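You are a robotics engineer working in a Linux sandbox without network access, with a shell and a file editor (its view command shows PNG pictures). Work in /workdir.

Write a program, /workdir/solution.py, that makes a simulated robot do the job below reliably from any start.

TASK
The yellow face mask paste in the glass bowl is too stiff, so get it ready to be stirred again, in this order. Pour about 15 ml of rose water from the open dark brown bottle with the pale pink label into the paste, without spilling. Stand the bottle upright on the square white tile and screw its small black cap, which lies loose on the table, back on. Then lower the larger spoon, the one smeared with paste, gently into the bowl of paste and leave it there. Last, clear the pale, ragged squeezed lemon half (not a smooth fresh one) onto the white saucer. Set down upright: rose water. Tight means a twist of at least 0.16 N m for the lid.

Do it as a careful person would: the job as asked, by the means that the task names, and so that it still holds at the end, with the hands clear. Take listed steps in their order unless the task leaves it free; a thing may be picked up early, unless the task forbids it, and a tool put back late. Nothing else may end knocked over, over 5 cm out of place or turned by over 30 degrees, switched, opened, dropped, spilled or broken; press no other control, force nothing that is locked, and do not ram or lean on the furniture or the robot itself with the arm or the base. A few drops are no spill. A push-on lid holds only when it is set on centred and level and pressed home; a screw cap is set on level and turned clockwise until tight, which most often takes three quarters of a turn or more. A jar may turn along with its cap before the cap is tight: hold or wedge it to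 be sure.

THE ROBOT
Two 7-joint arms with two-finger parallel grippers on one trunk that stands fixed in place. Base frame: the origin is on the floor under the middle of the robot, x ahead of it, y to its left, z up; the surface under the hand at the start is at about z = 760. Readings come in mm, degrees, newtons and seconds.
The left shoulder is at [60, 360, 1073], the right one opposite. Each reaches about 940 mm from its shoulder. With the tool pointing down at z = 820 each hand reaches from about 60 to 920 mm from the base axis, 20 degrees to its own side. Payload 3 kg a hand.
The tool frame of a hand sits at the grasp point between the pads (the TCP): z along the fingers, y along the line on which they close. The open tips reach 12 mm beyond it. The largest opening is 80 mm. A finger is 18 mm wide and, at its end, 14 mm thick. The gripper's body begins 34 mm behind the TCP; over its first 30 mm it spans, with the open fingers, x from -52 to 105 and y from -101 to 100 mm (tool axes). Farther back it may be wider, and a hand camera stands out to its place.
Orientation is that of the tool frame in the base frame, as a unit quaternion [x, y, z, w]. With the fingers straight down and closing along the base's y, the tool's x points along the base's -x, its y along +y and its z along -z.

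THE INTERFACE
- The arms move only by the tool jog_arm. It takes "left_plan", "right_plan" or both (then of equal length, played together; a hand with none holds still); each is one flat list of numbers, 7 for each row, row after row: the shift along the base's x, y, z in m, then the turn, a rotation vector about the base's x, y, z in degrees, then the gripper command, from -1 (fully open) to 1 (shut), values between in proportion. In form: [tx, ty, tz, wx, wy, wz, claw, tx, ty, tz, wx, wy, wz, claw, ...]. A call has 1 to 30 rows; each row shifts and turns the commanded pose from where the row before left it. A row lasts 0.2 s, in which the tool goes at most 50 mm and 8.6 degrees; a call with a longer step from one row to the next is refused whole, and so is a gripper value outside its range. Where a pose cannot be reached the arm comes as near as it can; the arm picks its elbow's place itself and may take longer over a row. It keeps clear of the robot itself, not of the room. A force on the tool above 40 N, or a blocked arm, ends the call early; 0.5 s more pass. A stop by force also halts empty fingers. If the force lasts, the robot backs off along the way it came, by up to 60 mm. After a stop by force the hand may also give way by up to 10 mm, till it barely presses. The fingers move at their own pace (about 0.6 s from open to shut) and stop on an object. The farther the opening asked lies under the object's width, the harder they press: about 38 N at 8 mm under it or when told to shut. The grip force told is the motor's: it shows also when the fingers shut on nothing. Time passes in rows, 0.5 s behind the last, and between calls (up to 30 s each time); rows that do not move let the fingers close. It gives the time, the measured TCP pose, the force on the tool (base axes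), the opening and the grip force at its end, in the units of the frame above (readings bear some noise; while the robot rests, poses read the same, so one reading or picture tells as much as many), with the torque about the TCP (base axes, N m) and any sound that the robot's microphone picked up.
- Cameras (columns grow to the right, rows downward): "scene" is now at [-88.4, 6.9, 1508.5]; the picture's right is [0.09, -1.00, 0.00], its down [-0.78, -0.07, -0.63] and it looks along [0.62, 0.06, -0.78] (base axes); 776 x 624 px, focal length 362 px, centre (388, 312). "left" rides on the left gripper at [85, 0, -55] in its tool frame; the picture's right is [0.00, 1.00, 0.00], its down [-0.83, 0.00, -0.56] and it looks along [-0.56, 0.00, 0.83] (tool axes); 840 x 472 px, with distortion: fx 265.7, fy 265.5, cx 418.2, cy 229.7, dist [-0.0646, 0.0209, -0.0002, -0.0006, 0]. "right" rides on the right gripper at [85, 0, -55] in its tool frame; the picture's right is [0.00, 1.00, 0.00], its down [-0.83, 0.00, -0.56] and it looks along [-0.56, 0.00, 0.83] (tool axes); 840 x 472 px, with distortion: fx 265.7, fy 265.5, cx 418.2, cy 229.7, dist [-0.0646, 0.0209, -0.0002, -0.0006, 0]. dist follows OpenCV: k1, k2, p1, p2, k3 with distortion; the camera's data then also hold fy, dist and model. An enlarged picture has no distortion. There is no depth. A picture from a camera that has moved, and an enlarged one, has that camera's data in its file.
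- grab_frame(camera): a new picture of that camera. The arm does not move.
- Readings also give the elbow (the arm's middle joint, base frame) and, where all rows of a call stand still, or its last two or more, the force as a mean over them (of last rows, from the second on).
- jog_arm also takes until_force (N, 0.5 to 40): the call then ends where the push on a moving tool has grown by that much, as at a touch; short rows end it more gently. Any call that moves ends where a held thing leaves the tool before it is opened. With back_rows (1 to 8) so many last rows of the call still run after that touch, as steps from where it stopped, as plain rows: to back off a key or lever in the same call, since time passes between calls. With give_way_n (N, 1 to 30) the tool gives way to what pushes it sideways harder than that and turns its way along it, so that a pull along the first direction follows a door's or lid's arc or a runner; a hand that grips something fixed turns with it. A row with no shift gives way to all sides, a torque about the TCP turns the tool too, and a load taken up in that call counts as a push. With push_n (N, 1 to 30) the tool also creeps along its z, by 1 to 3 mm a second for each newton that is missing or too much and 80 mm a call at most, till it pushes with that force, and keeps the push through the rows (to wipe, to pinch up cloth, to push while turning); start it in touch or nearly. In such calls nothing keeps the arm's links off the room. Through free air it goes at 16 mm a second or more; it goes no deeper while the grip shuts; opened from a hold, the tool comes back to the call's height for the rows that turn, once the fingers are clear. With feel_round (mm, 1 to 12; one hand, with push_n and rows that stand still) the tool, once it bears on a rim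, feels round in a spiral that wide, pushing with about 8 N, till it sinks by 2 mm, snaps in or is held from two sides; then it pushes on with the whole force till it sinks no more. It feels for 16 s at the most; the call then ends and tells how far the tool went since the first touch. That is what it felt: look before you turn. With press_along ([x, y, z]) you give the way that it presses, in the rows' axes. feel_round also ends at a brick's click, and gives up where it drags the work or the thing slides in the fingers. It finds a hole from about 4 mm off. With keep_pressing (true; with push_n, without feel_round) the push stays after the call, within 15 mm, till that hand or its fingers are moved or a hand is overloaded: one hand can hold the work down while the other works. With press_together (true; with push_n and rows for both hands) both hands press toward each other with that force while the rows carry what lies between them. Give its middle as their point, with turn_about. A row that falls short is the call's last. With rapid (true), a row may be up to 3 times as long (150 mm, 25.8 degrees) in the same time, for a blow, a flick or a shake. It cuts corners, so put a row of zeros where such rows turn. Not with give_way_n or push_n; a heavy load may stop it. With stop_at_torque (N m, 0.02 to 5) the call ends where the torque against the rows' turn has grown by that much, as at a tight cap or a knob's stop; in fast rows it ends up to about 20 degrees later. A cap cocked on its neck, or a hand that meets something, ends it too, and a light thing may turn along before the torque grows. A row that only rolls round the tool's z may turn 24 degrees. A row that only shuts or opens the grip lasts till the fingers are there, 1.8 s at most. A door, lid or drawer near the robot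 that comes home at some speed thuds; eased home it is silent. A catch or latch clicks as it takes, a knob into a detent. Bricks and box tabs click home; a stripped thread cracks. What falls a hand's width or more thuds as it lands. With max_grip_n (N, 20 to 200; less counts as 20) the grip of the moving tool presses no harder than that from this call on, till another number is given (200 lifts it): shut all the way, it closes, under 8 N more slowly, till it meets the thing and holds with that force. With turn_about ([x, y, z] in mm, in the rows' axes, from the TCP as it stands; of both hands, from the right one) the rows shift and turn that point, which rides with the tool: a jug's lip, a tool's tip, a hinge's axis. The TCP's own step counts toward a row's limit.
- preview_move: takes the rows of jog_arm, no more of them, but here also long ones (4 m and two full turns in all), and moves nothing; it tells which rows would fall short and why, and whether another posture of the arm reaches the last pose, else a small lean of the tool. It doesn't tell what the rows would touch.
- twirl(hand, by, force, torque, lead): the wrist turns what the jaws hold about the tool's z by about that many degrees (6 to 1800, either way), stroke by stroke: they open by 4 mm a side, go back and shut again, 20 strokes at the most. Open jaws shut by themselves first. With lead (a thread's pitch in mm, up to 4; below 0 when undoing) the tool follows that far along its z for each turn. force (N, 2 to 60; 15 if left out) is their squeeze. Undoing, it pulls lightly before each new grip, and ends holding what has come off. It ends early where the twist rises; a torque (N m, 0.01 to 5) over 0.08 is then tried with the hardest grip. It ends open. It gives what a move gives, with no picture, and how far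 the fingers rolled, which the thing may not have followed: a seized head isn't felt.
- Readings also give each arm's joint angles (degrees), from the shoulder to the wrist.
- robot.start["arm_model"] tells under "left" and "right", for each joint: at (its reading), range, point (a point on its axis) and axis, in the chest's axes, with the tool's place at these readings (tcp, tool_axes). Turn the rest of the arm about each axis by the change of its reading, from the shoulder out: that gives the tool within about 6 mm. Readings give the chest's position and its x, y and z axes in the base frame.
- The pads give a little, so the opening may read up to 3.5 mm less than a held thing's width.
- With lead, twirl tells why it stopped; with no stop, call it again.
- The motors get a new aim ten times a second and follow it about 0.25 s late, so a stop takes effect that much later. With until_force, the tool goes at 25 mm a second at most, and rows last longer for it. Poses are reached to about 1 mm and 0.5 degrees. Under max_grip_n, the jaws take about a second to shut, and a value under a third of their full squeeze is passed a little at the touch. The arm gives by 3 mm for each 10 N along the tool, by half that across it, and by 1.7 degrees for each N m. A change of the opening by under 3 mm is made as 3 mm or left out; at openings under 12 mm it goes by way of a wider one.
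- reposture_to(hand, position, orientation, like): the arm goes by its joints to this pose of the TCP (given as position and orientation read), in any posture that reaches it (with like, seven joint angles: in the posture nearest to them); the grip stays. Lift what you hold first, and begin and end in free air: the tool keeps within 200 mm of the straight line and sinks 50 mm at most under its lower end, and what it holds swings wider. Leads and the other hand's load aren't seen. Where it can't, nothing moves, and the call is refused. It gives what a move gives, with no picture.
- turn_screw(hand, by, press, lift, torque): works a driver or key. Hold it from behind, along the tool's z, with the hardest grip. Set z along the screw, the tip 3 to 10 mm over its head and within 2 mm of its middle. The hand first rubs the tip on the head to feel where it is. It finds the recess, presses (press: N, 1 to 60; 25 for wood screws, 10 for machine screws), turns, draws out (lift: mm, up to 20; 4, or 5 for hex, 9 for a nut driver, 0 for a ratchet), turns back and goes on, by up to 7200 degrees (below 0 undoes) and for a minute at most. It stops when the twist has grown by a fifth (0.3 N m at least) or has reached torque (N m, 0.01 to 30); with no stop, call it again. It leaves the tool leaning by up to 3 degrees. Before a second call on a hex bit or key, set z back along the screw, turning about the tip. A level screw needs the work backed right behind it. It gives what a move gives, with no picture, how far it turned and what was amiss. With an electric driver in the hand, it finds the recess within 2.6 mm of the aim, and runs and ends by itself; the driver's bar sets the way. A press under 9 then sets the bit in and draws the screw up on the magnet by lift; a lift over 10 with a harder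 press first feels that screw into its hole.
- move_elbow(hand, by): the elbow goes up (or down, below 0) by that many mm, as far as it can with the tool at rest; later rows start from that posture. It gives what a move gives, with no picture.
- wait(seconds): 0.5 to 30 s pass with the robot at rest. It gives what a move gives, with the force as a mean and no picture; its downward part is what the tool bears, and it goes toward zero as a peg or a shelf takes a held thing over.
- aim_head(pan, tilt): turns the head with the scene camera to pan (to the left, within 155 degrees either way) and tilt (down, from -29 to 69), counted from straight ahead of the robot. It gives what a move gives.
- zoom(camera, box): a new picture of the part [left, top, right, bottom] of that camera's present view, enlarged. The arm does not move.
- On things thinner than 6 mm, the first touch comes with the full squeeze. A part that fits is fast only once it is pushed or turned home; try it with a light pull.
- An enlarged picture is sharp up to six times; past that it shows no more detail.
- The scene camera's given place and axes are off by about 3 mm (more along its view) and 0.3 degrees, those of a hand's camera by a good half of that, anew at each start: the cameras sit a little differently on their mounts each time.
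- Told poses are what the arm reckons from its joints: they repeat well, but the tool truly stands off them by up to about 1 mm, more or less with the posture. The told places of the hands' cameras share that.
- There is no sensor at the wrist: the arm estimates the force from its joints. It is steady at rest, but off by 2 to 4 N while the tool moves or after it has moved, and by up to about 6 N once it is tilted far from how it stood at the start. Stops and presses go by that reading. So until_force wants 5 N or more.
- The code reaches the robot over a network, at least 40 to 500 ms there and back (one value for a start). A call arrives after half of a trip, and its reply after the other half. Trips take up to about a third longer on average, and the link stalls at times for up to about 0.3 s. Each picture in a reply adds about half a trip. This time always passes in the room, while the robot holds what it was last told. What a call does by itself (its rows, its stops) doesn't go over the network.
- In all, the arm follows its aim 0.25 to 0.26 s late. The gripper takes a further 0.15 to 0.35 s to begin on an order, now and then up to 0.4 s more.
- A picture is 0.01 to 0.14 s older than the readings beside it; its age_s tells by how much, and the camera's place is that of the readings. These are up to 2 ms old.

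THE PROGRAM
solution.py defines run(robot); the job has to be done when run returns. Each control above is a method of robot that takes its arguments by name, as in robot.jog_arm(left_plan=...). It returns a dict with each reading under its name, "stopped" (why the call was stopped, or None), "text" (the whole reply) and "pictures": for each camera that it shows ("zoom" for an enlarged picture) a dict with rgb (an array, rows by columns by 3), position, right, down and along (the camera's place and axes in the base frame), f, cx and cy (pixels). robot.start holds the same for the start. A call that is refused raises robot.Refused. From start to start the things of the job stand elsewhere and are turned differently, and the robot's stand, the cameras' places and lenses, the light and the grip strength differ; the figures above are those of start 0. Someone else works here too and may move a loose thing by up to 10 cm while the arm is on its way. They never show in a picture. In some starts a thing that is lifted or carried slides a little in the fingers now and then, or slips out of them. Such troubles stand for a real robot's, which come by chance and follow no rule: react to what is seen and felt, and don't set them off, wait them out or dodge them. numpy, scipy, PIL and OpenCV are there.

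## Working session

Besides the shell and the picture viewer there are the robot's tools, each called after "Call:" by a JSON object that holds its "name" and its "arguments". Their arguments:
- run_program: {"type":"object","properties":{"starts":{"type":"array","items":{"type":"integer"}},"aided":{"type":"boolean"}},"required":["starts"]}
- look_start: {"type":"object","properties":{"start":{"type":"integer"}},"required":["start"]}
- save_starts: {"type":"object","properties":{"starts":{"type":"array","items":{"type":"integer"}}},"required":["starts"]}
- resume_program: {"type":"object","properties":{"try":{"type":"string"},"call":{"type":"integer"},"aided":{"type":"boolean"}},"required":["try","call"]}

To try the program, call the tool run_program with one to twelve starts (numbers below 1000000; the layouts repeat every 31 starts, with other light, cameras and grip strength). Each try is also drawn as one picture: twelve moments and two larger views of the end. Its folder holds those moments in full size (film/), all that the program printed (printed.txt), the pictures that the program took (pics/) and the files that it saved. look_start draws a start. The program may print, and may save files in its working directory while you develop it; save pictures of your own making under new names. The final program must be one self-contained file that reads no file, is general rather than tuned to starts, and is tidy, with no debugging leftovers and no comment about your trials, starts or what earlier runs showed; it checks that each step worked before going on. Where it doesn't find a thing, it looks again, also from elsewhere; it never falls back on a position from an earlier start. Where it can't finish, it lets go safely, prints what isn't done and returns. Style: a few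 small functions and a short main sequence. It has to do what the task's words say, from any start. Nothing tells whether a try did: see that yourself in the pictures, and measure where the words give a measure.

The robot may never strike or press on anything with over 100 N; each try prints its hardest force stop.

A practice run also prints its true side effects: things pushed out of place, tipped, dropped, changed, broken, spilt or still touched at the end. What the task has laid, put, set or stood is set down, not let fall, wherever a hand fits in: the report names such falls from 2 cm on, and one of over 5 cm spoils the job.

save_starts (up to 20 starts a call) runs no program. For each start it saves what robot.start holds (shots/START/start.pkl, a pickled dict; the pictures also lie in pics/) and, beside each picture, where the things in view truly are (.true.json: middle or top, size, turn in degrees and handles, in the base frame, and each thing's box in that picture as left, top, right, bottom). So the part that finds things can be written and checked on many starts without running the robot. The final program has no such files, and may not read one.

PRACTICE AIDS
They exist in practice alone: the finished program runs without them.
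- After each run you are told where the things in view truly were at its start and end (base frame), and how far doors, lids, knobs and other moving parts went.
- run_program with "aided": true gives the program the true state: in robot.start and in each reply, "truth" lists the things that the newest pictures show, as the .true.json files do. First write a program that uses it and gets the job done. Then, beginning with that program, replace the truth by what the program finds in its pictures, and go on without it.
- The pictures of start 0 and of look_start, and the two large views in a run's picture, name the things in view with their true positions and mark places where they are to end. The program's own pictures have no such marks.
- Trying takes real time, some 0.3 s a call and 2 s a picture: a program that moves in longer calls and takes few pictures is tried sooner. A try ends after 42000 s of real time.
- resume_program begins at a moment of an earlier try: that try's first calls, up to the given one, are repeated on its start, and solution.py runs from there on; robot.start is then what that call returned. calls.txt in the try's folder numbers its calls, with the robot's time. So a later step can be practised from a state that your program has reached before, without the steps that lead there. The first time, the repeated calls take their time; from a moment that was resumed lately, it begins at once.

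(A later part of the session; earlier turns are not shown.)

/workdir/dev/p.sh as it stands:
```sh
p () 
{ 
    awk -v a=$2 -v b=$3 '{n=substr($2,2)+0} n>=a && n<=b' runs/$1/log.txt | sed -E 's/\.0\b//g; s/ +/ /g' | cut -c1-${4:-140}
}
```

Call:
{"name": "run_program", "arguments": {"starts": [129,130,131,133,135,136,138,139], "aided": true}}

```text
start 129: the program ran to its end; ended at 620 s after 428 calls; force stops 0; side effects: none; picture: runs/034_start129/film.png
truly, at the start (base frame, mm): rose water bottle middle [651.0, -141.0, 811.0], turned -13.0 degrees; glass mixing bowl middle [822.0, -11.0, 784.0], turned 32.0 degrees; white test tile middle [342.0, -227.0, 763.0], turned 172.0 degrees; dessert spoon middle [511.0, 320.0, 767.0], turned 159.0 degrees; squeezed lemon half middle [568.0, 125.0, 775.0]; saucer middle [823.0, 281.0, 770.0], turned -54.0 degrees; dial middle [415.0, 485.0, 808.0], turned to 0.0 degrees (shut 0.0, open 355.0); empty glass bowl middle [575.0, 475.0, 784.0], turned 90.0 degrees; kitchen timer middle [415.0, 485.0, 777.0], turned 70.0 degrees; fresh lemon half middle [735.0, -355.0, 774.0]; lid middle [390.0, 10.0, 770.0], turned 90.0 degrees; lid middle [565.0, 600.0, 842.0], turned 90.0 degrees; fresh lemon half middle [756.0, -445.0, 773.0]; small glass jar middle [565.0, 600.0, 803.0], turned 90.0 degrees; teaspoon middle [435.0, -435.0, 767.0], turned 98.0 degrees; lemon juicer middle [560.0, -550.0, 797.0], turned 120.0 degrees
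truly, at the end (base frame, mm): rose water bottle middle [344.0, -228.0, 818.0], turned -115.0 degrees; glass mixing bowl middle [822.0, -11.0, 784.0], turned 32.0 degrees; white test tile middle [342.0, -227.0, 763.0], turned 172.0 degrees; dessert spoon middle [777.0, -30.0, 803.0], turned 19.0 degrees; squeezed lemon half middle [819.0, 282.0, 779.0]; saucer middle [823.0, 281.0, 770.0], turned -54.0 degrees; lid middle [305.0, -455.0, 841.0], turned 110.0 degrees; lid middle [310.0, -575.0, 852.0], turned 125.0 degrees; dial middle [415.0, 485.0, 808.0], turned to 0.0 degrees (shut 0.0, open 355.0); lid middle [425.0, -585.0, 829.0], turned 130.0 degrees; lid middle [344.0, -228.0, 863.0], turned 130.0 degrees; cornflour tub middle [305.0, -455.0, 801.0], turned 110.0 degrees; kitchen timer middle [415.0, 485.0, 777.0], turned 70.0 degrees; teaspoon middle [435.0, -435.0, 767.0], turned 98.0 degrees; lid middle [565.0, 600.0, 842.0], turned 90.0 degrees; honey jar middle [310.0, -575.0, 808.0], turned 125.0 degrees
truly, parts that move: dial turns from 0 (shut) to 355 (open) degrees: 0 at the start, 0 to 0 on the way, 0 at the end; kitchen scale tare button slides from 0 (shut) to 2 (open) mm: -0 at the start, -0 to -0 on the way, -0 at the end
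Trying to pour the rose water: the bottle slides in the fingers
Trying to lay the spoon in the bowl: the left arm has stopped in row 5 (left hand): the held thing left the tool; the commanded pose is now the measured one
Done.

start 130: the program ran to its end; ended at 493 s after 337 calls; force stops 0; side effects: none; picture: runs/034_start130/film.png
truly, at the start (base frame, mm): rose water bottle middle [541.0, -176.0, 811.0], turned -89.0 degrees; glass mixing bowl middle [678.0, -199.0, 784.0], turned -128.0 degrees; white test tile middle [382.0, -220.0, 763.0], turned 179.0 degrees; dessert spoon middle [335.0, 196.0, 767.0], turned 97.0 degrees; squeezed lemon half middle [568.0, 25.0, 775.0]; saucer middle [768.0, 143.0, 770.0], turned -43.0 degrees; lid middle [305.0, -555.0, 841.0], turned 110.0 degrees; teaspoon middle [435.0, -535.0, 767.0], turned 98.0 degrees; lid middle [390.0, -90.0, 770.0], turned 90.0 degrees; empty glass bowl middle [575.0, 375.0, 784.0], turned 90.0 degrees; cornflour tub middle [305.0, -555.0, 801.0], turned 110.0 degrees; fresh lemon half middle [735.0, -455.0, 774.0]
truly, at the end (base frame, mm): rose water bottle middle [383.0, -221.0, 818.0], turned -128.0 degrees; glass mixing bowl middle [678.0, -199.0, 784.0], turned -128.0 degrees; white test tile middle [382.0, -220.0, 763.0], turned 179.0 degrees; dessert spoon middle [725.0, -184.0, 803.0], turned -160.0 degrees; squeezed lemon half middle [768.0, 144.0, 779.0]; saucer middle [769.0, 143.0, 770.0], turned -43.0 degrees; lid middle [305.0, -555.0, 841.0], turned 110.0 degrees; dial middle [415.0, 385.0, 808.0], turned to 0.0 degrees (shut 0.0, open 355.0); lid middle [565.0, 500.0, 842.0], turned 90.0 degrees; lid middle [383.0, -221.0, 863.0],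 turned 171.0 degrees; kitchen timer middle [415.0, 385.0, 777.0], turned 70.0 degrees; cornflour tub middle [305.0, -555.0, 801.0], turned 110.0 degrees; teaspoon middle [435.0, -535.0, 767.0], turned 98.0 degrees; kitchen scale middle [365.0, 535.0, 769.0], turned 90.0 degrees; lid middle [310.0, -675.0, 852.0], turned 125.0 degrees; small glass jar middle [565.0, 500.0, 803.0], turned 90.0 degrees
truly, parts that move: dial turns from 0 (shut) to 355 (open) degrees: 0 at the start, 0 to 0 on the way, 0 at the end; kitchen scale tare button slides from 0 (shut) to 2 (open) mm: -0 at the start, -0 to -0 on the way, -0 at the end
Trying to lay the spoon in the bowl: the spoon seems to have been moved
Done.

start 131: the program ran to its end; ended at 750 s after 525 calls; force stops 0; side effects: rose water tipped; spilled 27 ml or g; something was spilt; picture: runs/034_start131/film.png
truly, at the start (base frame, mm): rose water bottle middle [657.0, -112.0, 811.0], turned -153.0 degrees; glass mixing bowl middle [861.0, -74.0, 784.0], turned 164.0 degrees; white test tile middle [616.0, -224.0, 763.0], turned 169.0 degrees; dessert spoon middle [534.0, 107.0, 767.0], turned 149.0 degrees; squeezed lemon half middle [718.0, 75.0, 775.0]; saucer middle [878.0, 250.0, 770.0], turned 118.0 degrees; dial middle [565.0, 435.0, 808.0], turned to 0.0 degrees (shut 0.0, open 355.0); lid middle [540.0, -40.0, 770.0], turned 90.0 degrees; kitchen timer middle [565.0, 435.0, 777.0], turned 70.0 degrees; lid middle [455.0, -505.0, 841.0], turned 110.0 degrees; teaspoon middle [585.0, -485.0, 767.0], turned 98.0 degrees
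truly, at the end (base frame, mm): rose water bottle middle [721.0, -199.0, 782.0], turned 176.0 degrees; glass mixing bowl middle [861.0, -74.0, 784.0], turned 164.0 degrees; white test tile middle [616.0, -224.0, 763.0], turned 169.0 degrees; dessert spoon middle [534.0, 107.0, 767.0], turned 149.0 degrees; squeezed lemon half middle [718.0, 75.0, 775.0]; saucer middle [878.0, 250.0, 770.0], turned 118.0 degrees; lid middle [455.0, -505.0, 841.0], turned 110.0 degrees; lid middle [460.0, -625.0, 852.0], turned 125.0 degrees; cornflour tub middle [455.0, -505.0, 801.0], turned 110.0 degrees; dial middle [565.0, 435.0, 808.0], turned to 0.0 degrees (shut 0.0, open 355.0); honey jar middle [460.0, -625.0, 808.0], turned 125.0 degrees; kitchen timer middle [565.0, 435.0, 777.0], turned 70.0 degrees; lid middle [575.0, -635.0, 829.0], turned 130.0 degrees; kitchen scale middle [515.0, 585.0, 769.0], turned 90.0 degrees; teaspoon middle [585.0, -485.0, 767.0], turned 98.0 degrees; turmeric jar middle [575.0, -635.0, 796.0], turned 130.0 degrees
truly, parts that move: dial turns from 0 (shut) to 355 (open) degrees: 0 at the start, 0 to 0 on the way, 0 at the end; kitchen scale tare button slides from 0 (shut) to 2 (open) mm: -0 at the start, -0 to -0 on the way, -0 at the end
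Trying to pour the rose water: the right arm has stopped in row 10 (right hand): the held thing left the tool; the commanded pose is now the measured one
Trying to pour the rose water: the bottle is nowhere to be seen
Trying to pour the rose water: the bottle is nowhere to be seen
Trying to pour the rose water: the bottle is nowhere to be seen
Trying to pour the rose water: the bottle is nowhere to be seen
Trying to pour the rose water: the bottle is nowhere to be seen
Trying to pour the rose water: the bottle is nowhere to be seen
Trying to pour the rose water: the bottle is nowhere to be seen
Not done: pour the rose water; stand the bottle on the tile; screw the cap on; lay the spoon in the bowl; clear the lemon onto the saucer

start 133: the program ran to its end; ended at 506 s after 332 calls; force stops 0; side effects: none; picture: runs/034_start133/film.png
truly, at the start (base frame, mm): rose water bottle middle [557.0, -31.0, 811.0], turned -62.0 degrees; glass mixing bowl middle [852.0, -106.0, 784.0], turned -126.0 degrees; white test tile middle [475.0, -225.0, 763.0], turned 71.0 degrees; dessert spoon middle [433.0, 155.0, 767.0], turned -142.0 degrees; squeezed lemon half middle [618.0, 75.0, 775.0]; saucer middle [668.0, 268.0, 770.0], turned -10.0 degrees; empty glass bowl middle [625.0, 425.0, 784.0], turned 90.0 degrees; dial middle [465.0, 435.0, 808.0], turned to 0.0 degrees (shut 0.0, open 355.0); lid middle [615.0, 550.0, 842.0], turned 90.0 degrees; kitchen timer middle [465.0, 435.0, 777.0], turned 70.0 degrees; lid middle [440.0, -40.0, 770.0], turned 90.0 degrees; small glass jar middle [615.0, 550.0, 803.0], turned 90.0 degrees; lid middle [355.0, -505.0, 841.0], turned 110.0 degrees; teaspoon middle [485.0, -485.0, 767.0], turned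 98.0 degrees; pink sponge middle [800.0, 545.0, 776.0]
truly, at the end (base frame, mm): rose water bottle middle [476.0, -225.0, 818.0], turned -65.0 degrees; glass mixing bowl middle [852.0, -106.0, 784.0], turned -126.0 degrees; white test tile middle [475.0, -225.0, 763.0], turned 71.0 degrees; dessert spoon middle [814.0, -75.0, 803.0], turned -40.0 degrees; squeezed lemon half middle [667.0, 267.0, 779.0]; saucer middle [669.0, 268.0, 770.0], turned -10.0 degrees; lid middle [355.0, -505.0, 841.0], turned 110.0 degrees; dial middle [465.0, 435.0, 808.0], turned to 0.0 degrees (shut 0.0, open 355.0); lid middle [360.0, -625.0, 852.0], turned 125.0 degrees; cornflour tub middle [355.0, -505.0, 801.0], turned 110.0 degrees; lid middle [476.0, -225.0, 863.0], turned 160.0 degrees; kitchen timer middle [465.0, 435.0, 777.0], turned 70.0 degrees; lid middle [475.0, -635.0, 829.0], turned 130.0 degrees; teaspoon middle [485.0, -485.0, 767.0], turned 98.0 degrees; lid middle [615.0, 550.0, 842.0], turned 90.0 degrees; honey jar middle [360.0, -625.0, 808.0], turned 125.0 degrees
truly, parts that move: dial turns from 0 (shut) to 355 (open) degrees: 0 at the start, 0 to 0 on the way, 0 at the end; kitchen scale tare button slides from 0 (shut) to 2 (open) mm: -0 at the start, -0 to -0 on the way, -0 at the end
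Trying to lay the spoon in the bowl: the left arm has stopped in row 7 (left hand): the held thing left the tool; the commanded pose is now the measured one
Done.

start 135: the program ran to its end; ended at 557 s after 307 calls; force stops 0; side effects: none; picture: runs/034_start135/film.png
truly, at the start (base frame, mm): rose water bottle middle [374.0, -246.0, 811.0], turned -125.0 degrees; glass mixing bowl middle [758.0, -163.0, 784.0], turned -123.0 degrees; white test tile middle [343.0, -118.0, 763.0], turned 6.0 degrees; dessert spoon middle [474.0, 294.0, 767.0], turned -171.0 degrees; squeezed lemon half middle [568.0, 125.0, 775.0]; saucer middle [771.0, 237.0, 770.0], turned 98.0 degrees; lid middle [390.0, 10.0, 770.0], turned 90.0 degrees; fresh lemon half middle [735.0, -355.0, 774.0]; fresh lemon half middle [756.0, -445.0, 773.0]; teaspoon middle [435.0, -435.0, 767.0], turned 98.0 degrees; lemon juicer middle [560.0, -550.0, 797.0], turned 120.0 degrees; lid middle [425.0, -585.0, 829.0], turned 130.0 degrees; lemon middle [750.0, -560.0, 788.0], turned 160.0 degrees; lid middle [305.0, -455.0, 841.0], turned 110.0 degrees; turmeric jar middle [425.0, -585.0, 796.0], turned 130.0 degrees; cornflour tub middle [305.0, -455.0, 801.0], turned 110.0 degrees
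truly, at the end (base frame, mm): rose water bottle middle [343.0, -118.0, 818.0], turned -145.0 degrees; glass mixing bowl middle [758.0, -163.0, 784.0], turned -123.0 degrees; white test tile middle [343.0, -118.0, 763.0], turned 6.0 degrees; dessert spoon middle [709.0, -156.0, 803.0], turned -9.0 degrees; squeezed lemon half middle [772.0, 235.0, 779.0]; saucer middle [771.0, 237.0, 770.0], turned 98.0 degrees; lid middle [305.0, -455.0, 841.0], turned 110.0 degrees; lid middle [310.0, -575.0, 852.0], turned 125.0 degrees; dial middle [415.0, 485.0, 808.0], turned to 0.0 degrees (shut 0.0, open 355.0); lid middle [425.0, -585.0, 829.0], turned 130.0 degrees; cornflour tub middle [305.0, -455.0, 801.0], turned 110.0 degrees; kitchen timer middle [415.0, 485.0, 777.0], turned 70.0 degrees; teaspoon middle [435.0, -435.0, 767.0], turned 98.0 degrees; lid middle [565.0, 600.0, 842.0], turned 90.0 degrees; honey jar middle [310.0, -575.0, 808.0], turned 125.0 degrees; turmeric jar middle [425.0, -585.0, 796.0], turned 130.0 degrees
truly, parts that move: dial turns from 0 (shut) to 355 (open) degrees: 0 at the start, 0 to 0 on the way, 0 at the end; kitchen scale tare button slides from 0 (shut) to 2 (open) mm: -0 at the start, -0 to -0 on the way, -0 at the end
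Done.

start 136: the program ran to its end; ended at 545 s after 348 calls; force stops 0; side effects: none; picture: runs/034_start136/film.png
truly, at the start (base frame, mm): rose water bottle middle [718.0, -142.0, 811.0], turned -77.0 degrees; glass mixing bowl middle [822.0, -74.0, 784.0], turned -171.0 degrees; white test tile middle [636.0, -45.0, 763.0], turned -170.0 degrees; dessert spoon middle [423.0, 257.0, 767.0], turned 121.0 degrees; squeezed lemon half middle [668.0, 125.0, 775.0]; saucer middle [890.0, 276.0, 770.0], turned 116.0 degrees; teaspoon middle [535.0, -435.0, 767.0], turned 98.0 degrees; lid middle [405.0, -455.0, 841.0], turned 110.0 degrees; cornflour tub middle [405.0, -455.0, 801.0], turned 110.0 degrees; fresh lemon half middle [835.0, -355.0, 774.0]; lid middle [490.0, 10.0, 770.0], turned 90.0 degrees; lid middle [525.0, -585.0, 829.0], turned 130.0 degrees; lemon juicer middle [660.0, -550.0, 797.0], turned 120.0 degrees; dial middle [515.0, 485.0, 808.0], turned to 0.0 degrees (shut 0.0, open 355.0); lid middle [410.0, -575.0, 852.0], turned 125.0 degrees; empty glass bowl middle [675.0, 475.0, 784.0], turned 90.0 degrees
truly, at the end (base frame, mm): rose water bottle middle [637.0, -44.0, 818.0], turned -78.0 degrees; glass mixing bowl middle [822.0, -74.0, 784.0], turned -171.0 degrees; white test tile middle [636.0, -45.0, 763.0], turned -170.0 degrees; dessert spoon middle [773.0, -67.0, 803.0], turned -11.0 degrees; squeezed lemon half middle [878.0, 273.0, 779.0]; saucer middle [890.0, 275.0, 770.0], turned 117.0 degrees; lid middle [405.0, -455.0, 841.0], turned 110.0 degrees; lid middle [410.0, -575.0, 852.0], turned 125.0 degrees; cornflour tub middle [405.0, -455.0, 801.0], turned 110.0 degrees; dial middle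 [515.0, 485.0, 808.0], turned to 0.0 degrees (shut 0.0, open 355.0); lid middle [525.0, -585.0, 829.0], turned 130.0 degrees; honey jar middle [410.0, -575.0, 808.0], turned 125.0 degrees; kitchen timer middle [515.0, 485.0, 777.0], turned 70.0 degrees; teaspoon middle [535.0, -435.0, 767.0], turned 98.0 degrees; turmeric jar middle [525.0, -585.0, 796.0], turned 130.0 degrees; kitchen scale middle [465.0, 635.0, 769.0], turned 90.0 degrees
truly, parts that move: dial turns from 0 (shut) to 355 (open) degrees: 0 at the start, 0 to 0 on the way, 0 at the end; kitchen scale tare button slides from 0 (shut) to 2 (open) mm: -0 at the start, -0 to -0 on the way, -0 at the end
Trying to lay the spoon in the bowl: the spoon seems to have been moved
Done.

start 138: the program ran to its end; ended at 522 s after 341 calls; force stops 0; side effects: none; picture: runs/034_start138/film.png
truly, at the start (base frame, mm): rose water bottle middle [479.0, -176.0, 811.0], turned 162.0 degrees; glass mixing bowl middle [625.0, -88.0, 784.0], turned 17.0 degrees; white test tile middle [369.0, -153.0, 763.0], turned -90.0 degrees; dessert spoon middle [412.0, 160.0, 767.0], turned 179.0 degrees; squeezed lemon half middle [568.0, 125.0, 775.0]; saucer middle [756.0, 130.0, 770.0], turned 151.0 degrees; lid middle [390.0, 10.0, 770.0], turned 90.0 degrees; fresh lemon half middle [735.0, -355.0, 774.0]; teaspoon middle [435.0, -435.0, 767.0], turned 98.0 degrees; empty glass bowl middle [575.0, 475.0, 784.0], turned 90.0 degrees; lid middle [305.0, -455.0, 841.0], turned 110.0 degrees; dial middle [415.0, 485.0, 808.0], turned to 0.0 degrees (shut 0.0, open 355.0); lemon juicer middle [560.0, -550.0, 797.0], turned 120.0 degrees; fresh lemon half middle [755.0, -445.0, 773.0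]
truly, at the end (base frame, mm): rose water bottle middle [369.0, -153.0, 818.0], turned 175.0 degrees; glass mixing bowl middle [625.0, -88.0, 784.0], turned 17.0 degrees; white test tile middle [369.0, -153.0, 763.0], turned -90.0 degrees; dessert spoon middle [577.0, -80.0, 803.0], turned -9.0 degrees; squeezed lemon half middle [755.0, 130.0, 779.0]; saucer middle [756.0, 130.0, 770.0], turned 151.0 degrees; lid middle [305.0, -455.0, 841.0], turned 110.0 degrees; lid middle [310.0, -575.0, 852.0], turned 125.0 degrees; dial middle [415.0, 485.0, 808.0], turned to 0.0 degrees (shut 0.0, open 355.0); lid middle [425.0, -585.0, 829.0], turned 130.0 degrees; cornflour tub middle [305.0, -455.0, 801.0], turned 110.0 degrees; kitchen timer middle [415.0, 485.0, 777.0], turned 70.0 degrees; teaspoon middle [435.0, -435.0, 767.0], turned 98.0 degrees; lid middle [565.0, 600.0, 842.0], turned 90.0 degrees; honey jar middle [310.0, -575.0, 808.0], turned 125.0 degrees; turmeric jar middle [425.0, -585.0, 796.0], turned 130.0 degrees
truly, parts that move: dial turns from 0 (shut) to 355 (open) degrees: 0 at the start, 0 to 0 on the way, 0 at the end; kitchen scale tare button slides from 0 (shut) to 2 (open) mm: -0 at the start, -0 to -0 on the way, -0 at the end
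Done.

start 139: the program ran to its end; ended at 532 s after 318 calls; force stops 0; side effects: none; picture: runs/034_start139/film.png
truly, at the start (base frame, mm): rose water bottle middle [431.0, -128.0, 811.0], turned 102.0 degrees; glass mixing bowl middle [812.0, -84.0, 784.0], turned 22.0 degrees; white test tile middle [658.0, -213.0, 763.0], turned -76.0 degrees; dessert spoon middle [489.0, 281.0, 767.0], turned -143.0 degrees; squeezed lemon half middle [618.0, 75.0, 775.0]; saucer middle [710.0, 251.0, 770.0], turned 69.0 degrees; lid middle [440.0, -40.0, 770.0], turned 90.0 degrees; lid middle [355.0, -505.0, 841.0], turned 110.0 degrees; teaspoon middle [485.0, -485.0, 767.0], turned 98.0 degrees; dial middle [465.0, 435.0, 808.0], turned to 0.0 degrees (shut 0.0, open 355.0); empty glass bowl middle [625.0, 425.0, 784.0], turned 90.0 degrees
truly, at the end (base frame, mm): rose water bottle middle [660.0, -213.0, 818.0], turned 103.0 degrees; glass mixing bowl middle [812.0, -84.0, 784.0], turned 22.0 degrees; white test tile middle [658.0, -213.0, 763.0], turned -76.0 degrees; dessert spoon middle [819.0, -36.0, 802.0], turned -98.0 degrees; squeezed lemon half middle [711.0, 249.0, 779.0]; saucer middle [710.0, 251.0, 770.0], turned 69.0 degrees; lid middle [355.0, -505.0, 841.0], turned 110.0 degrees; dial middle [465.0, 435.0, 808.0], turned to 0.0 degrees (shut 0.0, open 355.0); lid middle [360.0, -625.0, 852.0], turned 125.0 degrees; cornflour tub middle [355.0, -505.0, 801.0], turned 110.0 degrees; kitchen timer middle [465.0, 435.0, 777.0], turned 70.0 degrees; lid middle [475.0, -635.0, 829.0], turned 130.0 degrees; teaspoon middle [485.0, -485.0, 767.0], turned 98.0 degrees; lid middle [615.0, 550.0, 842.0], turned 90.0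 degrees; honey jar middle [360.0, -625.0, 808.0], turned 125.0 degrees; kitchen scale middle [415.0, 585.0, 769.0], turned 90.0 degrees
truly, parts that move: dial turns from 0 (shut) to 355 (open) degrees: 0 at the start, 0 to 0 on the way, 0 at the end; kitchen scale tare button slides from 0 (shut) to 2 (open) mm: -0 at the start, -0 to -0 on the way, -0 at the end
Done.
```

```bash
cd /workdir; python dev/sum.py 034 170
```

```text
== 129 (L5) ml 15.0 [47.7, 56.2, 56.0, 58.5, 60.6] 78.2 79.6 80.2 | strokes 8 [0.1, 0.42, 0.51] free<=0.10 874.0 |  [ 2.8 -2.6  0. ] -4 0.66 | botH:0.63/11 | conf bow0.41/3 bow0.43/2 bow0.40/2 spo0.79/1 spo0.80/1
       103.1 #75 !! Trying to pour the rose water: the bottle slides in the fingers
       484.9 #330 stopped jog_arm stopped in row 5 (left hand): the held thing left the tool; the commanded pose is now the measured one
       484.9 #330 !! Trying to lay the spoon in the bowl: the left arm has stopped in row 5 (left hand): the held thing left the tool; the commanded pose is now the measured on
== 130 (L6) ml 14.5 [56.2, 65.2, 68.7] 81.9 83.4 | strokes 8 [0.1, 0.53, 0.45] free<=0.13 874.0 |  [22.9  0.7  0. ] 2 0.53 | spoS:0.29/9 | conf bow0.40/1 bow0.41/1 spo0.24/23 spo0.77/0
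       241.2 #172 stopped jog_arm stopped in row 12 (left hand): it sank and bears again, or is held from two sides; the commanded pose is now the measured one
       348.4 #235    MOVED dessert spoon [335, 196, 767] -> [390, 270, 767] yaw 95 tilt 4 z [758, 776]
       348.4 #237 !! Trying to lay the spoon in the bowl: the spoon seems to have been moved
== 131 (L7) ml 11.9 [49.7, 59.2, 59.9] 79.0 80.4 | strokes 0 [] free<=0.00 [] | | | conf bow0.41/0 bow0.43/5
       147.5 #113 stopped jog_arm stopped in row 10 (right hand): the held thing left the tool; the commanded pose is now the measured one
       147.5 #113     jog_arm heard: thud
       147.5 #113    MOVED rose water bottle [655, -109, 854] -> [721, -199, 782] yaw 176 tilt 90 z [756, 807]
       147.5 #113 !! Trying to pour the rose water: the right arm has stopped in row 10 (right hand): the held thing left the tool; the commanded pose is now the measured one
       236.2 #171 !! Trying to pour the rose water: the bottle is nowhere to be seen
       324.2 #227 !! Trying to pour the rose water: the bottle is nowhere to be seen
       404.3 #283 !! Trying to pour the rose water: the bottle is nowhere to be seen
       486.1 #339 !! Trying to pour the rose water: the bottle is nowhere to be seen
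       569.1 #395 !! Trying to pour the rose water: the bottle is nowhere to be seen
       652.9 #451 !! Trying to pour the rose water: the bottle is nowhere to be seen
       737.2 #507 !! Trying to pour the rose water: the bottle is nowhere to be seen
       749.3 #523 !! Not done: pour the rose water; stand the bottle on the tile; screw the cap on; lay the spoon in the bowl; clear the lemon onto the saucer
== 133 (L9) ml 15.1 [59.6, 69.9, 72.5] 83.3 84.5 | strokes 8 [0.02, 0.53, 0.58] free<=0.05 874.0 |  [1.2 0.  0. ] 2 0.73 | botS:0.59/16 | conf bow0.44/4 bow0.43/1 spo0.79/1 spo0.77/1
       370.2 #237 stopped jog_arm stopped in row 7 (left hand): the held thing left the tool; the commanded pose is now the measured one
       370.2 #237 !! Trying to lay the spoon in the bowl: the left arm has stopped in row 7 (left hand): the held thing left the tool; the commanded pose is now the measured on
== 135 (L11) ml 13.8 [54.7, 65.8, 66.5] 81.2 82.1 | strokes 8 [0.07, 0.7, 0.46] free<=0.10 874.0 |  [ 2.3 -1.1  0. ] -2 0.77 | botH:0.60/11 capH:0.50/2 | conf bow0.41/2 bow0.45/4 spo0.80/1
== 136 (L12) ml 15.4 [49.2, 56.4, 62.4] 78.8 80.7 | strokes 8 [-0.04, 0.73, 0.49] free<=0.06 874.0 |  [ 2.2 -3.2  0. ] -4 0.73 | botS:0.58/24 spoS:0.55/15 botH:0.58/6 | conf bow0.40/1 bow0.40/6 spo0.10/11 spo0.81/1
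       287.1 #179 stopped jog_arm stopped in row 12 (left hand): it sank and bears again, or is held from two sides; the commanded pose is now the measured one
       404.2 #247    MOVED dessert spoon [423, 257, 767] -> [405, 180, 767] yaw 124 tilt 4 z [758, 776]
       404.2 #249 !! Trying to lay the spoon in the bowl: the spoon seems to have been moved
       521.5 #327    MOVED squeezed lemon half [881, 277, 781] -> [878, 273, 779] yaw None tilt None z None
== 138 (L14) ml 14.7 [56.8, 64.1, 68.1, 69.4] 82.1 84.0 84.5 | strokes 9 [0.23, 0.48, 0.45] free<=0.23 874.0 |  [ 6.7 -0.1  0. ] 4 0.74 | botH:0.60/9 | conf bow0.45/5 bow0.45/5 bow0.47/6 spo0.67/1
== 139 (L15) ml 17.0 [48.7, 55.0, 63.3] 78.6 80.5 | strokes 8 [-0.09, 0.38, 0.37] free<=0.05 874.0 |  [ 5.7 -1.3  0. ] 4 0.66 | botH:0.03/19 | conf bow0.38/2 bow0.40/1 spo0.48/1
       289.9 #181 stopped jog_arm stopped in row 12 (left hand): it sank and bears again, or is held from two sides; the commanded pose is now the measured one
```

```bash
cd /workdir && . dev/p.sh; n=$(grep -m1 "left the tool" runs/034_start131/log.txt | awk '{print substr($2,2)}'); p 034_start131 22 $((n+3)) 175 | grep -v DEPTH; sed -n "$((n-8)),$((n+1))p" runs/034_start131/calls.txt
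```

```text
 34.9 #22 see bottle right reach 25 [ 656.3 -113.3] 0.78 err [-0.7 -1.3] 
 37 #25 see bottle right reach 25 [ 655.6 -111.1] 0.84 err [-1.4 0.9] 
 39.8 #28 mouth [ 656.3 -112.6 864. ] 0.74 guess [ 655.8 -111.2 863.9] true [657, -112, 811] yaw -153 tilt 0 z [760, 863]
 45.8 #32 mouth [ 656.4 -112.6 863.6] 0.74 guess [ 655.7 -112.3 862.9] true [657, -112, 811] yaw -153 tilt 0 z [760, 863]
 48.9 #36 in hand right rose water bottle [ 1.5 0.2 -2.8] tilt 0 pitch 22 w 42.6
 48.9 #36 shut right 42.6 23
 49.8 #39 mouth [ 655.4 -112.4 877.7] 0.77 guess [ 655.9 -112.2 876.9] true [656, -112, 826] yaw -153 tilt 0 z [774, 877]
 51.5 #42 mouth [ 655. -113.1 892.2] 0.78 guess [ 655.6 -113.1 891.2] true [656, -113, 840] yaw -153 tilt 0 z [788, 891]
 53.2 #45 mouth [ 655. -113.1 906. ] 0.79 guess [ 655.7 -112.9 904.9] true [656, -112, 854] yaw -153 tilt 0 z [802, 905]
 53.2 #46 choose 252 right rating 0.56 cost 0.16 yaw 80 pitch 67 1.2s
 59 #49 see bowl right reach 25 [861.3 -71.8] 0.61 err [0.3 2.2] 
 62 #52 CONFIRM bow0.41/0
 75.4 #56 tilt_bottle ANGLE 79 mouth [ 49.1 -0.7 -22.8]
 84.2 #58 stopped jog_arm stopped in row 22 (right hand): the force on the tool changed by as much as was asked; the commanded pose now lies on the row's line, as far along as
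 85.8 #61 mouth [ 654.7 -111.7 863.7] 0.72 guess [ 655.5 -112.7 862.7] true [655, -111, 811] yaw -157 tilt 0 z [760, 863]
 91.7 #65 mouth [ 654.5 -111.6 863.6] 0.71 guess [ 654.2 -112.3 863. ] true [655, -111, 811] yaw -157 tilt 0 z [760, 863]
 94.5 #69 shut right 42.2 23.2
 95.4 #72 mouth [ 653.7 -111.5 878. ] 0.77 guess [ 654.3 -112.4 877. ] true [655, -111, 826] yaw -158 tilt 0 z [774, 877]
 97 #75 mouth [ 653.8 -111.6 891.8] 0.72 guess [ 654.4 -112.3 890.6] true [655, -111, 840] yaw -158 tilt 1 z [788, 891]
 98.6 #78 mouth [ 653.8 -111.2 905.8] 0.71 guess [ 654.6 -112.3 904.5] true [655, -111, 854] yaw -158 tilt 0 z [802, 905]
 98.6 #79 choose 252 right rating 0.36 cost 0.16 yaw 80 pitch 67 1.0s
 104.2 #80 in hand right rose water bottle [ 1.3 0.1 -0.6] tilt 45 pitch 66.9 w 41.9
 104.2 #82 see bowl right reach 25 [861.1 -71.8] 0.56 err [0.1 2.2] 
 107.1 #85 CONFIRM bow0.43/5
 120.3 #89 tilt_bottle ANGLE 80.4 mouth [ 49.8 -0.8 -21.7]
 129.2 #91 stopped jog_arm stopped in row 22 (right hand): the force on the tool changed by as much as was asked; the commanded pose now lies on the row's line, as far along a
 130.3 #94 mouth [ 654.8 -110. 863.6] 0.72 guess [ 655.1 -112.2 862.8] true [655, -110, 811] yaw -162 tilt 0 z [760, 863]
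 136.3 #98 mouth [ 654.9 -110.1 863.7] 0.70 guess [ 654.3 -111. 862.8] true [655, -110, 811] yaw -162 tilt 0 z [760, 863]
 139.1 #102 shut right 41.9 22.9
 140 #105 mouth [ 653.9 -110. 877.6] 0.75 guess [ 654.6 -110.9 876.5] true [655, -110, 825] yaw -162 tilt 0 z [774, 877]
 141.6 #108 mouth [ 653.8 -109.9 892.2] 0.73 guess [ 654.4 -111. 891.4] true [655, -109, 840] yaw -162 tilt 0 z [788, 892]
 143.1 #111 mouth [ 653.8 -109.9 906. ] 0.71 guess [ 654.4 -110.9 904.7] true [655, -109, 854] yaw -162 tilt 0 z [802, 906]
 143.1 #112 choose 252 right rating 0.37 cost 0.16 yaw 80 pitch 67 1.0s
 147.5 #113 stopped jog_arm stopped in row 10 (right hand): the held thing left the tool; the commanded pose is now the measured one
 147.5 #113 jog_arm heard: thud
 147.5 #113 MOVED rose water bottle [655, -109, 854] -> [721, -199, 782] yaw 176 tilt 90 z [756, 807]
 147.5 #113 !! Trying to pour the rose water: the right arm has stopped in row 10 (right hand): the held thing left the tool; the commanded pose is now the measured one
105 140.2 s zoom
106 141.6 s jog_arm
107 141.6 s grab_frame
108 141.7 s zoom
109 143.1 s jog_arm
110 143.2 s grab_frame
111 143.2 s zoom
112 144.8 s preview_move
113 147.5 s jog_arm
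114 148.2 s jog_arm
```

```bash
cd /workdir && for d in runs/02[3-9]* runs/03[034]*; do echo "$(basename $d) F=$(grep -m1 'shut right' $d/log.txt | awk '{print $NF}') lifts=$(grep -c ' shut ' $d/log.txt) $(grep '!!' $d/log.txt | grep -v 'Done\|nowhere' | sed -E 's/ +/ /g; s/Trying to //; s/the commanded.*//; s/the (left|right) arm has stopped in//' | cut -c1-110 | head -3 | tr '\n' '|')"; done; python dev/sum.py 026 | grep "==" | cut -c1-120;  python dev/sum.py 024 | grep "==" | cut -c1-120
```

```text
023_start31 F=33.7 lifts=12  326.3 #180 !! lay the spoon in the bowl: the bowl is no longer to be seen where it was| 587.4 #377 !! Not done: lay the spoon in the bowl; clear the lemon onto the saucer|
023_start32 F=24.4 lifts=13 
023_start33 F=25.6 lifts=14 
024_start31 F= lifts=0 
024_start66 F= lifts=0 
024_start70 F= lifts=0 
024_start72 F= lifts=0 
024_start75 F= lifts=0 
024_start80 F= lifts=0 
024_start85 F= lifts=0 
024_start86 F= lifts=0 
024_start88 F= lifts=0 
024_start90 F= lifts=0 
025_start31 F=33.3 lifts=15  207.6 #132 !! screw the cap on: the top of the bottle is not where it should be|
026_start66 F=35.3 lifts=2  168.2 #107 !! screw the cap on:  row 25 (left hand): the held thing left the tool; | 213.7 #147 !! screw the cap on: the cap is no longer to be seen where it was| 244.1 #180 !! screw the cap on: the cap is no longer to be seen where it was|
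026_start70 F=20.0 lifts=15 
026_start72 F=20.6 lifts=14  452.7 #216 !! lay the spoon in the bowl: the right hand closed to 5 mm and has missed|
026_start75 F=30.3 lifts=14  328.8 #192 !! lay the spoon in the bowl: the left hand closed to 0 mm and has missed|
026_start85 F=33.9 lifts=14  310.2 #135 !! pour the rose water: too little rose water has run out|
026_start86 F=27.0 lifts=13 
026_start88 F=23.9 lifts=4  221.0 #134 !! screw the cap on: the left hand closed to 0 mm and has missed| 225.0 #136 !! While clearing the hands: the left hand fell short of its aim| 290.2 #180 !! screw the cap on: the cap is no longer to be seen where it was|
026_start90 F=37.6 lifts=16  44.1 #31 !! pour the rose water:  row 5 (right hand): the held thing left the tool; | 46.2 #33 !! While clearing the hands:  row 3 (right hand): the held thing left the tool; | 58.0 #37 !! pour the rose water: the top of the bottle is not where it should be|
027_start88 F= lifts= 
028_start88 F= lifts= 
029_start85 F=34.3 lifts=1  67.9 #43 !! pour the rose water: the bottle has slipped out of the right hand| 529.2 #290 !! Not done: pour the rose water; stand the bottle on the tile; screw the cap on; lay the spoon in|
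030_start85 F=33.9 lifts=4  258.9 #150 !! screw the cap on:  row 30 (left hand): the held thing left the tool; | 301.7 #185 !! screw the cap on: the cap is no longer to be seen where it was| 351.6 #222 !! screw the cap on: the cap is no longer to be seen where it was|
033_start127 F=37.3 lifts=16 
034_start129 F=33.9 lifts=18  103.1 #75 !! pour the rose water: the bottle slides in the fingers| 484.9 #330 !! lay the spoon in the bowl:  row 5 (left hand): the held thing left the tool; |
034_start130 F=32.7 lifts=15  348.4 #237 !! lay the spoon in the bowl: the spoon seems to have been moved|
034_start131 F=23.0 lifts=3  147.5 #113 !! pour the rose water:  row 10 (right hand): the held thing left the tool; | 749.3 #523 !! Not done: pour the rose water; stand the bottle on the tile; screw the cap on; lay the spoon in|
034_start133 F=37.3 lifts=16  370.2 #237 !! lay the spoon in the bowl:  row 7 (left hand): the held thing left the tool; |
034_start135 F=33.3 lifts=15 
034_start136 F=29.3 lifts=15  404.2 #249 !! lay the spoon in the bowl: the spoon seems to have been moved|
034_start138 F=32.2 lifts=17 
034_start139 F=33.9 lifts=15 
== 66 (L4) ml 15.6 [50.5, 58.7, 63.9] 79.4 81.3 | strokes 0 [] free<=0.00 [] | | botS:0.64/21 | conf
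== 70 (L8) ml 17.2 [59.2, 68.8, 74.0] 83.2 84.7 | strokes 10 [0.15, 0.41, 0.35] free<=0.15 874.0 |  [ 3.  -0.3  0. ] -4 
== 72 (L10) ml 14.4 [54.7, 65.2, 67.1] 81.2 82.4 | strokes 8 [-0.06, 0.39, 0.46] free<=0.04 874.0 |  [ 9.  -0.5  0. ] 2 
== 75 (L13) ml 17.1 [48.5, 56.2, 63.3] 78.5 80.6 | strokes 8 [0.03, 0.42, 0.44] free<=0.05 874.0 |  [22.7  1.6  0. ] 2 0
== 85 (L23) ml 37.7 [55.4, 60.2, 52.2, 54.6, 58.2, 64.7, 63.1, 79.6, 87.8] 81.5 83.4 86.5 89.5 91.8 93.3 94.9 | strokes 
== 86 (L24) ml 13.9 [46.4, 58.3] 77.6 | strokes 8 [-0.01, 0.7, 0.48] free<=0.07 874.0 |  [4.  0.5 0. ] 2 0.75 | botS:0.6
== 88 (L26) ml 13.9 [48.9, 55.6, 60.8] 78.7 81.1 | strokes 0 [] free<=0.00 [] | | botS:0.24/21 botH:0.63/6 | conf
== 90 (L28) ml 16.8 [55.9, 66.8, 70.3] 81.7 82.8 | strokes 8 [0.07, 0.55, 0.54] free<=0.07 874.0 |  [5.  1.4 0. ] -4 0.7
== 31 (L0)  [] | strokes 0 [] free<=0.00 [] | | | conf
== 66 (L4)  [] | strokes 0 [] free<=0.00 [] | | | conf
== 70 (L8)  [] | strokes 0 [] free<=0.00 [] | | | conf
== 72 (L10)  [] | strokes 0 [] free<=0.00 [] | | | conf
== 75 (L13)  [] | strokes 0 [] free<=0.00 [] | | | conf
== 80 (L18)  [] | strokes 0 [] free<=0.00 [] | | | conf
== 85 (L23)  [] | strokes 0 [] free<=0.00 [] | | | conf
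== 86 (L24)  [] | strokes 0 [] free<=0.00 [] | | | conf
== 88 (L26)  [] | strokes 0 [] free<=0.00 [] | | | conf
== 90 (L28)  [] | strokes 0 [] free<=0.00 [] | | | confgrep: runs/027_start88/log.txt: No such file or directory
grep: runs/027_start88/log.txt: No such file or directory
grep: runs/027_start88/log.txt: No such file or directory
grep: runs/028_start88/log.txt: No such file or directory
grep: runs/028_start88/log.txt: No such file or directory
grep: runs/028_start88/log.txt: No such file or directory
```

```bash
cd /workdir && grep "DEPTH\|ANGLE\|in hand\|shut\|MOVED" runs/026_start88/log.txt | head -40 | sed -E 's/\.0\b//g; s/ +/ /g' | cut -c1-120; echo; cut -c1-120 runs/028_start88/log.txt | grep -v "mouth\|see" | head -50; sed -n '/^def water_depth/,/^def stand_bottle/p' src_026/d_steps.py
```

```text
 40.2 #29 in hand right rose water bottle [ 1.6 -0.3 -1.1] tilt 0 pitch 22.3 w 42.7
 40.2 #29 shut right 42.7 23.9
 47.5 #34 DEPTH 48.9
 47.5 #35 DEPTH 48.9
 47.5 #36 DEPTH 48.9
 75.4 #44 tilt_bottle ANGLE 78.7 mouth [ 48.5 -0.2 -20.5]
 81.1 #48 DEPTH 55.6
 81.1 #49 DEPTH 55.6
 81.1 #50 DEPTH 55.6
 107 #58 MOVED glass mixing bowl [852, 39, 784] -> [854, 43, 784] yaw -81 tilt 0 z [760, 808]
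 107 #58 tilt_bottle ANGLE 81.1 mouth [ 48.7 -0.3 -20.7]
 112.7 #62 DEPTH 60.6
 112.7 #63 DEPTH 61
 112.7 #64 DEPTH 60.9
 167.1 #102 in hand left cap [-5.6 -0.3 4.1] tilt 0 pitch 40.3 w 31.7
 167.1 #102 shut left 31.7 24.3
 195.1 #118 in hand right rose water bottle [ 2.9 -0. 0.8] tilt 0 pitch 22 w 42.6
 195.1 #118 shut right 42.6 23.9
 218.1 #132 in hand right cap [ 50.7 -1.3 -11.8] tilt 0 pitch 22 w 42.6
 221 #134 in hand right rose water bottle [7.6 0. 6.1] tilt 8 pitch 22.2 w 41.8
 221 #134 in hand left cap [-24.4 -0.6 -16.1] tilt 8 pitch 39.7 w 0
 221 #134 shut left 0 19
 223.1 #135 in hand right cap [57.8 -3.7 2.5] tilt 11 pitch 22 w 41.3
 225 #136 in hand right rose water bottle [ 8.5 -0.5 8.2] tilt 25 pitch 22 w 41.3
 225 #136 in hand right cap [58.3 -4.2 16.8] tilt 25 pitch 22 w 41.3
 226.2 #137 MOVED rose water bottle [532, -249, 821] -> [504, -176, 783] yaw -66 tilt 100 z [749, 816]
 226.2 #137 MOVED cap [507, -239, 864] -> [455, -162, 782] yaw -109 tilt 100 z [762, 802]
 227.9 #138 MOVED rose water bottle [504, -176, 783] -> [518, -143, 781] yaw -102 tilt 91 z [754, 808]
 227.9 #138 MOVED cap [455, -162, 782] -> [469, -125, 780] yaw 81 tilt 91 z [761, 800]
cut: runs/028_start88/log.txt: No such file or directory
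```

```bash
cd /workdir && . dev/p.sh; p 026_start85 28 75 130 | grep -v "choose\|see" | awk '!(/DEPTH/ && c++%3)'; echo; p 029_start85 26 45 150; echo; p 034_start129 64 92 150 | grep -v DEPTH; echo; p 026_start90 26 38 150; cat src_026/d_steps.py | sed -n '/^def water_depth/,/^def stand_bottle/p' | head -5; ls src_026
```

```text
 45.4 #28 mouth [ 782. -244.6 864.1] 0.71 guess [ 783.2 -244.3 863.3] true [782, -244, 811] yaw 168 tilt 0 z [760, 863]
 50 #30 in hand right rose water bottle [2.7 0.3 0.1] tilt 0 pitch 21.7 w 42.1
 50 #30 shut right 42.1 33.9
 57.7 #34 mouth [ 782.7 -242.6 923.5] 0.74 guess [ 781.5 -244.2 922.2] true [782, -242, 871] yaw 172 tilt 1 z [819, 923]
 57.7 #35 DEPTH 55.4
 86.5 #45 in hand right rose water bottle [ 2.9 -0.2 5.6] tilt 2 pitch 21.9 w 41.3
 86.5 #45 tilt_bottle ANGLE 81.5 mouth [ 51.1 0.5 -18.3]
 92.3 #48 mouth [ 884.6 -126.1 953.4] 0.55 guess [ 883.1 -129.9 953. ] true [885, -124, 901] yaw 174 tilt 2 z [848, 953]
 92.3 #49 DEPTH 60.2
 101.3 #53 in hand right rose water bottle [2. 0. 8.7] tilt 41 pitch 67 w 41.3
 122.1 #59 tilt_bottle ANGLE 83.4 mouth [ 51.1 0.2 -16.2]
 128 #62 mouth [ 885.8 -125.6 949.6] 0.53 guess [ 884.4 -129.7 952.2] true [887, -121, 897] yaw 175 tilt 5 z [843, 951]
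 128 #63 DEPTH 52.2
 158.3 #73 tilt_bottle ANGLE 86.5 mouth [ 48.4 0.2 -14.9]

 45.8 #28 mouth [ 782. -244.8 864.3] 0.70 guess [ 781.2 -246.8 863.5] true [782, -244, 811] yaw 168 tilt 0 z [760, 863]
 53.3 #32 mouth [ 782.2 -244.8 864.3] 0.68 guess [ 782.2 -245. 863.6] true [782, -244, 811] yaw 168 tilt 0 z [760, 863]
 53.3 #33 DEPTH 53.9
 53.3 #34 DEPTH 54
 53.3 #35 DEPTH 54
 58.5 #36 in hand right rose water bottle [ 0.7 -0.5 -2.7] tilt 0 pitch 22.2 w 42.2
 58.5 #36 shut right 42.2 34.3
 60 #37 in hand right rose water bottle [-18.2 -0.2 3.7] tilt 0 pitch 22.2 w 41.3
 61.5 #40 mouth [ 780.8 -249.2 912.3] 0.49 guess [ 781.9 -244.1 922.9] true [782, -245, 851] yaw 173 tilt 0 z [800, 903]
 61.5 #41 choose 252 right rating 0.09 cost 0.40 yaw 70 pitch 67 1.1s
 66.2 #42 stopped jog_arm stopped in row 3 (right hand): the held thing left the tool; the commanded pose is now the measured one
 66.2 #42 MOVED rose water bottle [782, -245, 851] -> [836, -199, 782] yaw 130 tilt 90 z [751, 812]
 67.9 #43 !! Trying to pour the rose water: the bottle has slipped out of the right hand

 92.2 #64 mouth [ 650.5 -141.9 863.5] 0.66 guess [ 650.2 -141.2 863.2] true [651, -142, 811] yaw -12 tilt 0 z [760, 863]
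 98.6 #68 mouth [ 650.4 -141.8 863.9] 0.69 guess [ 651.3 -141.6 863.2] true [651, -142, 811] yaw -12 tilt 0 z [760, 863]
 102 #72 shut right 41.6 33.8
 103.1 #73 in hand right rose water bottle [-11.8 -0.7 1.8] tilt 0 pitch 22.2 w 41.6
 103.1 #75 mouth [ 649.9 -141.2 864.4] 0.63 guess [ 650.9 -142. 876.6] true [650, -141, 812] yaw -14 tilt 0 z [760, 863]
 103.1 #75 !! Trying to pour the rose water: the bottle slides in the fingers
 107.6 #79 stopped jog_arm stopped in row 3 (right hand): the force on the tool changed by as much as was asked; the commanded pose now lies on the ro
 108.7 #80 stopped jog_arm stopped in row 2 (right hand): the force on the tool changed by as much as was asked; the commanded pose now lies on the ro
 111.8 #82 release right [ 592.9 -107.9 852.5]
 118.3 #88 release right [532.2 -74. 879.9]
 127.1 #91 ==== STEP pour the rose water

 38.9 #28 mouth [ 730.7 -127.5 864.3] 0.68 guess [ 732.6 -128.9 863.6] true [731, -128, 811] yaw -5 tilt 0 z [760, 863]
 42.6 #30 in hand right rose water bottle [ 1.4 0.6 -0.7] tilt 0 pitch 21.8 w 41.6
 42.6 #30 shut right 41.6 37.6
 44.1 #31 stopped jog_arm stopped in row 5 (right hand): the held thing left the tool; the commanded pose is now the measured one
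 44.1 #31 in hand right rose water bottle [-53.1 0.6 23.1] tilt 1 pitch 21.9 w 25.9
 44.1 #31 !! Trying to pour the rose water: the right arm has stopped in row 5 (right hand): the held thing left the tool; the commanded pose is now t
 46.2 #33 stopped jog_arm stopped in row 3 (right hand): the held thing left the tool; the commanded pose is now the measured one
 46.2 #33 !! While clearing the hands: the right arm has stopped in row 3 (right hand): the held thing left the tool; the commanded pose is now the me
 52.3 #35 ==== STEP pour the rose water
 58 #37 mouth [ 418.4 -432.2 1173.4] 0.00 guess [ 400.7 -440.5 1174. ] true [735, -128, 811] yaw -6 tilt 0 z [760, 863]
 58 #37 !! Trying to pour the rose water: the top of the bottle is not where it should be
a_motion.py
b_vision.py
c_rig.py
d_steps.py
```

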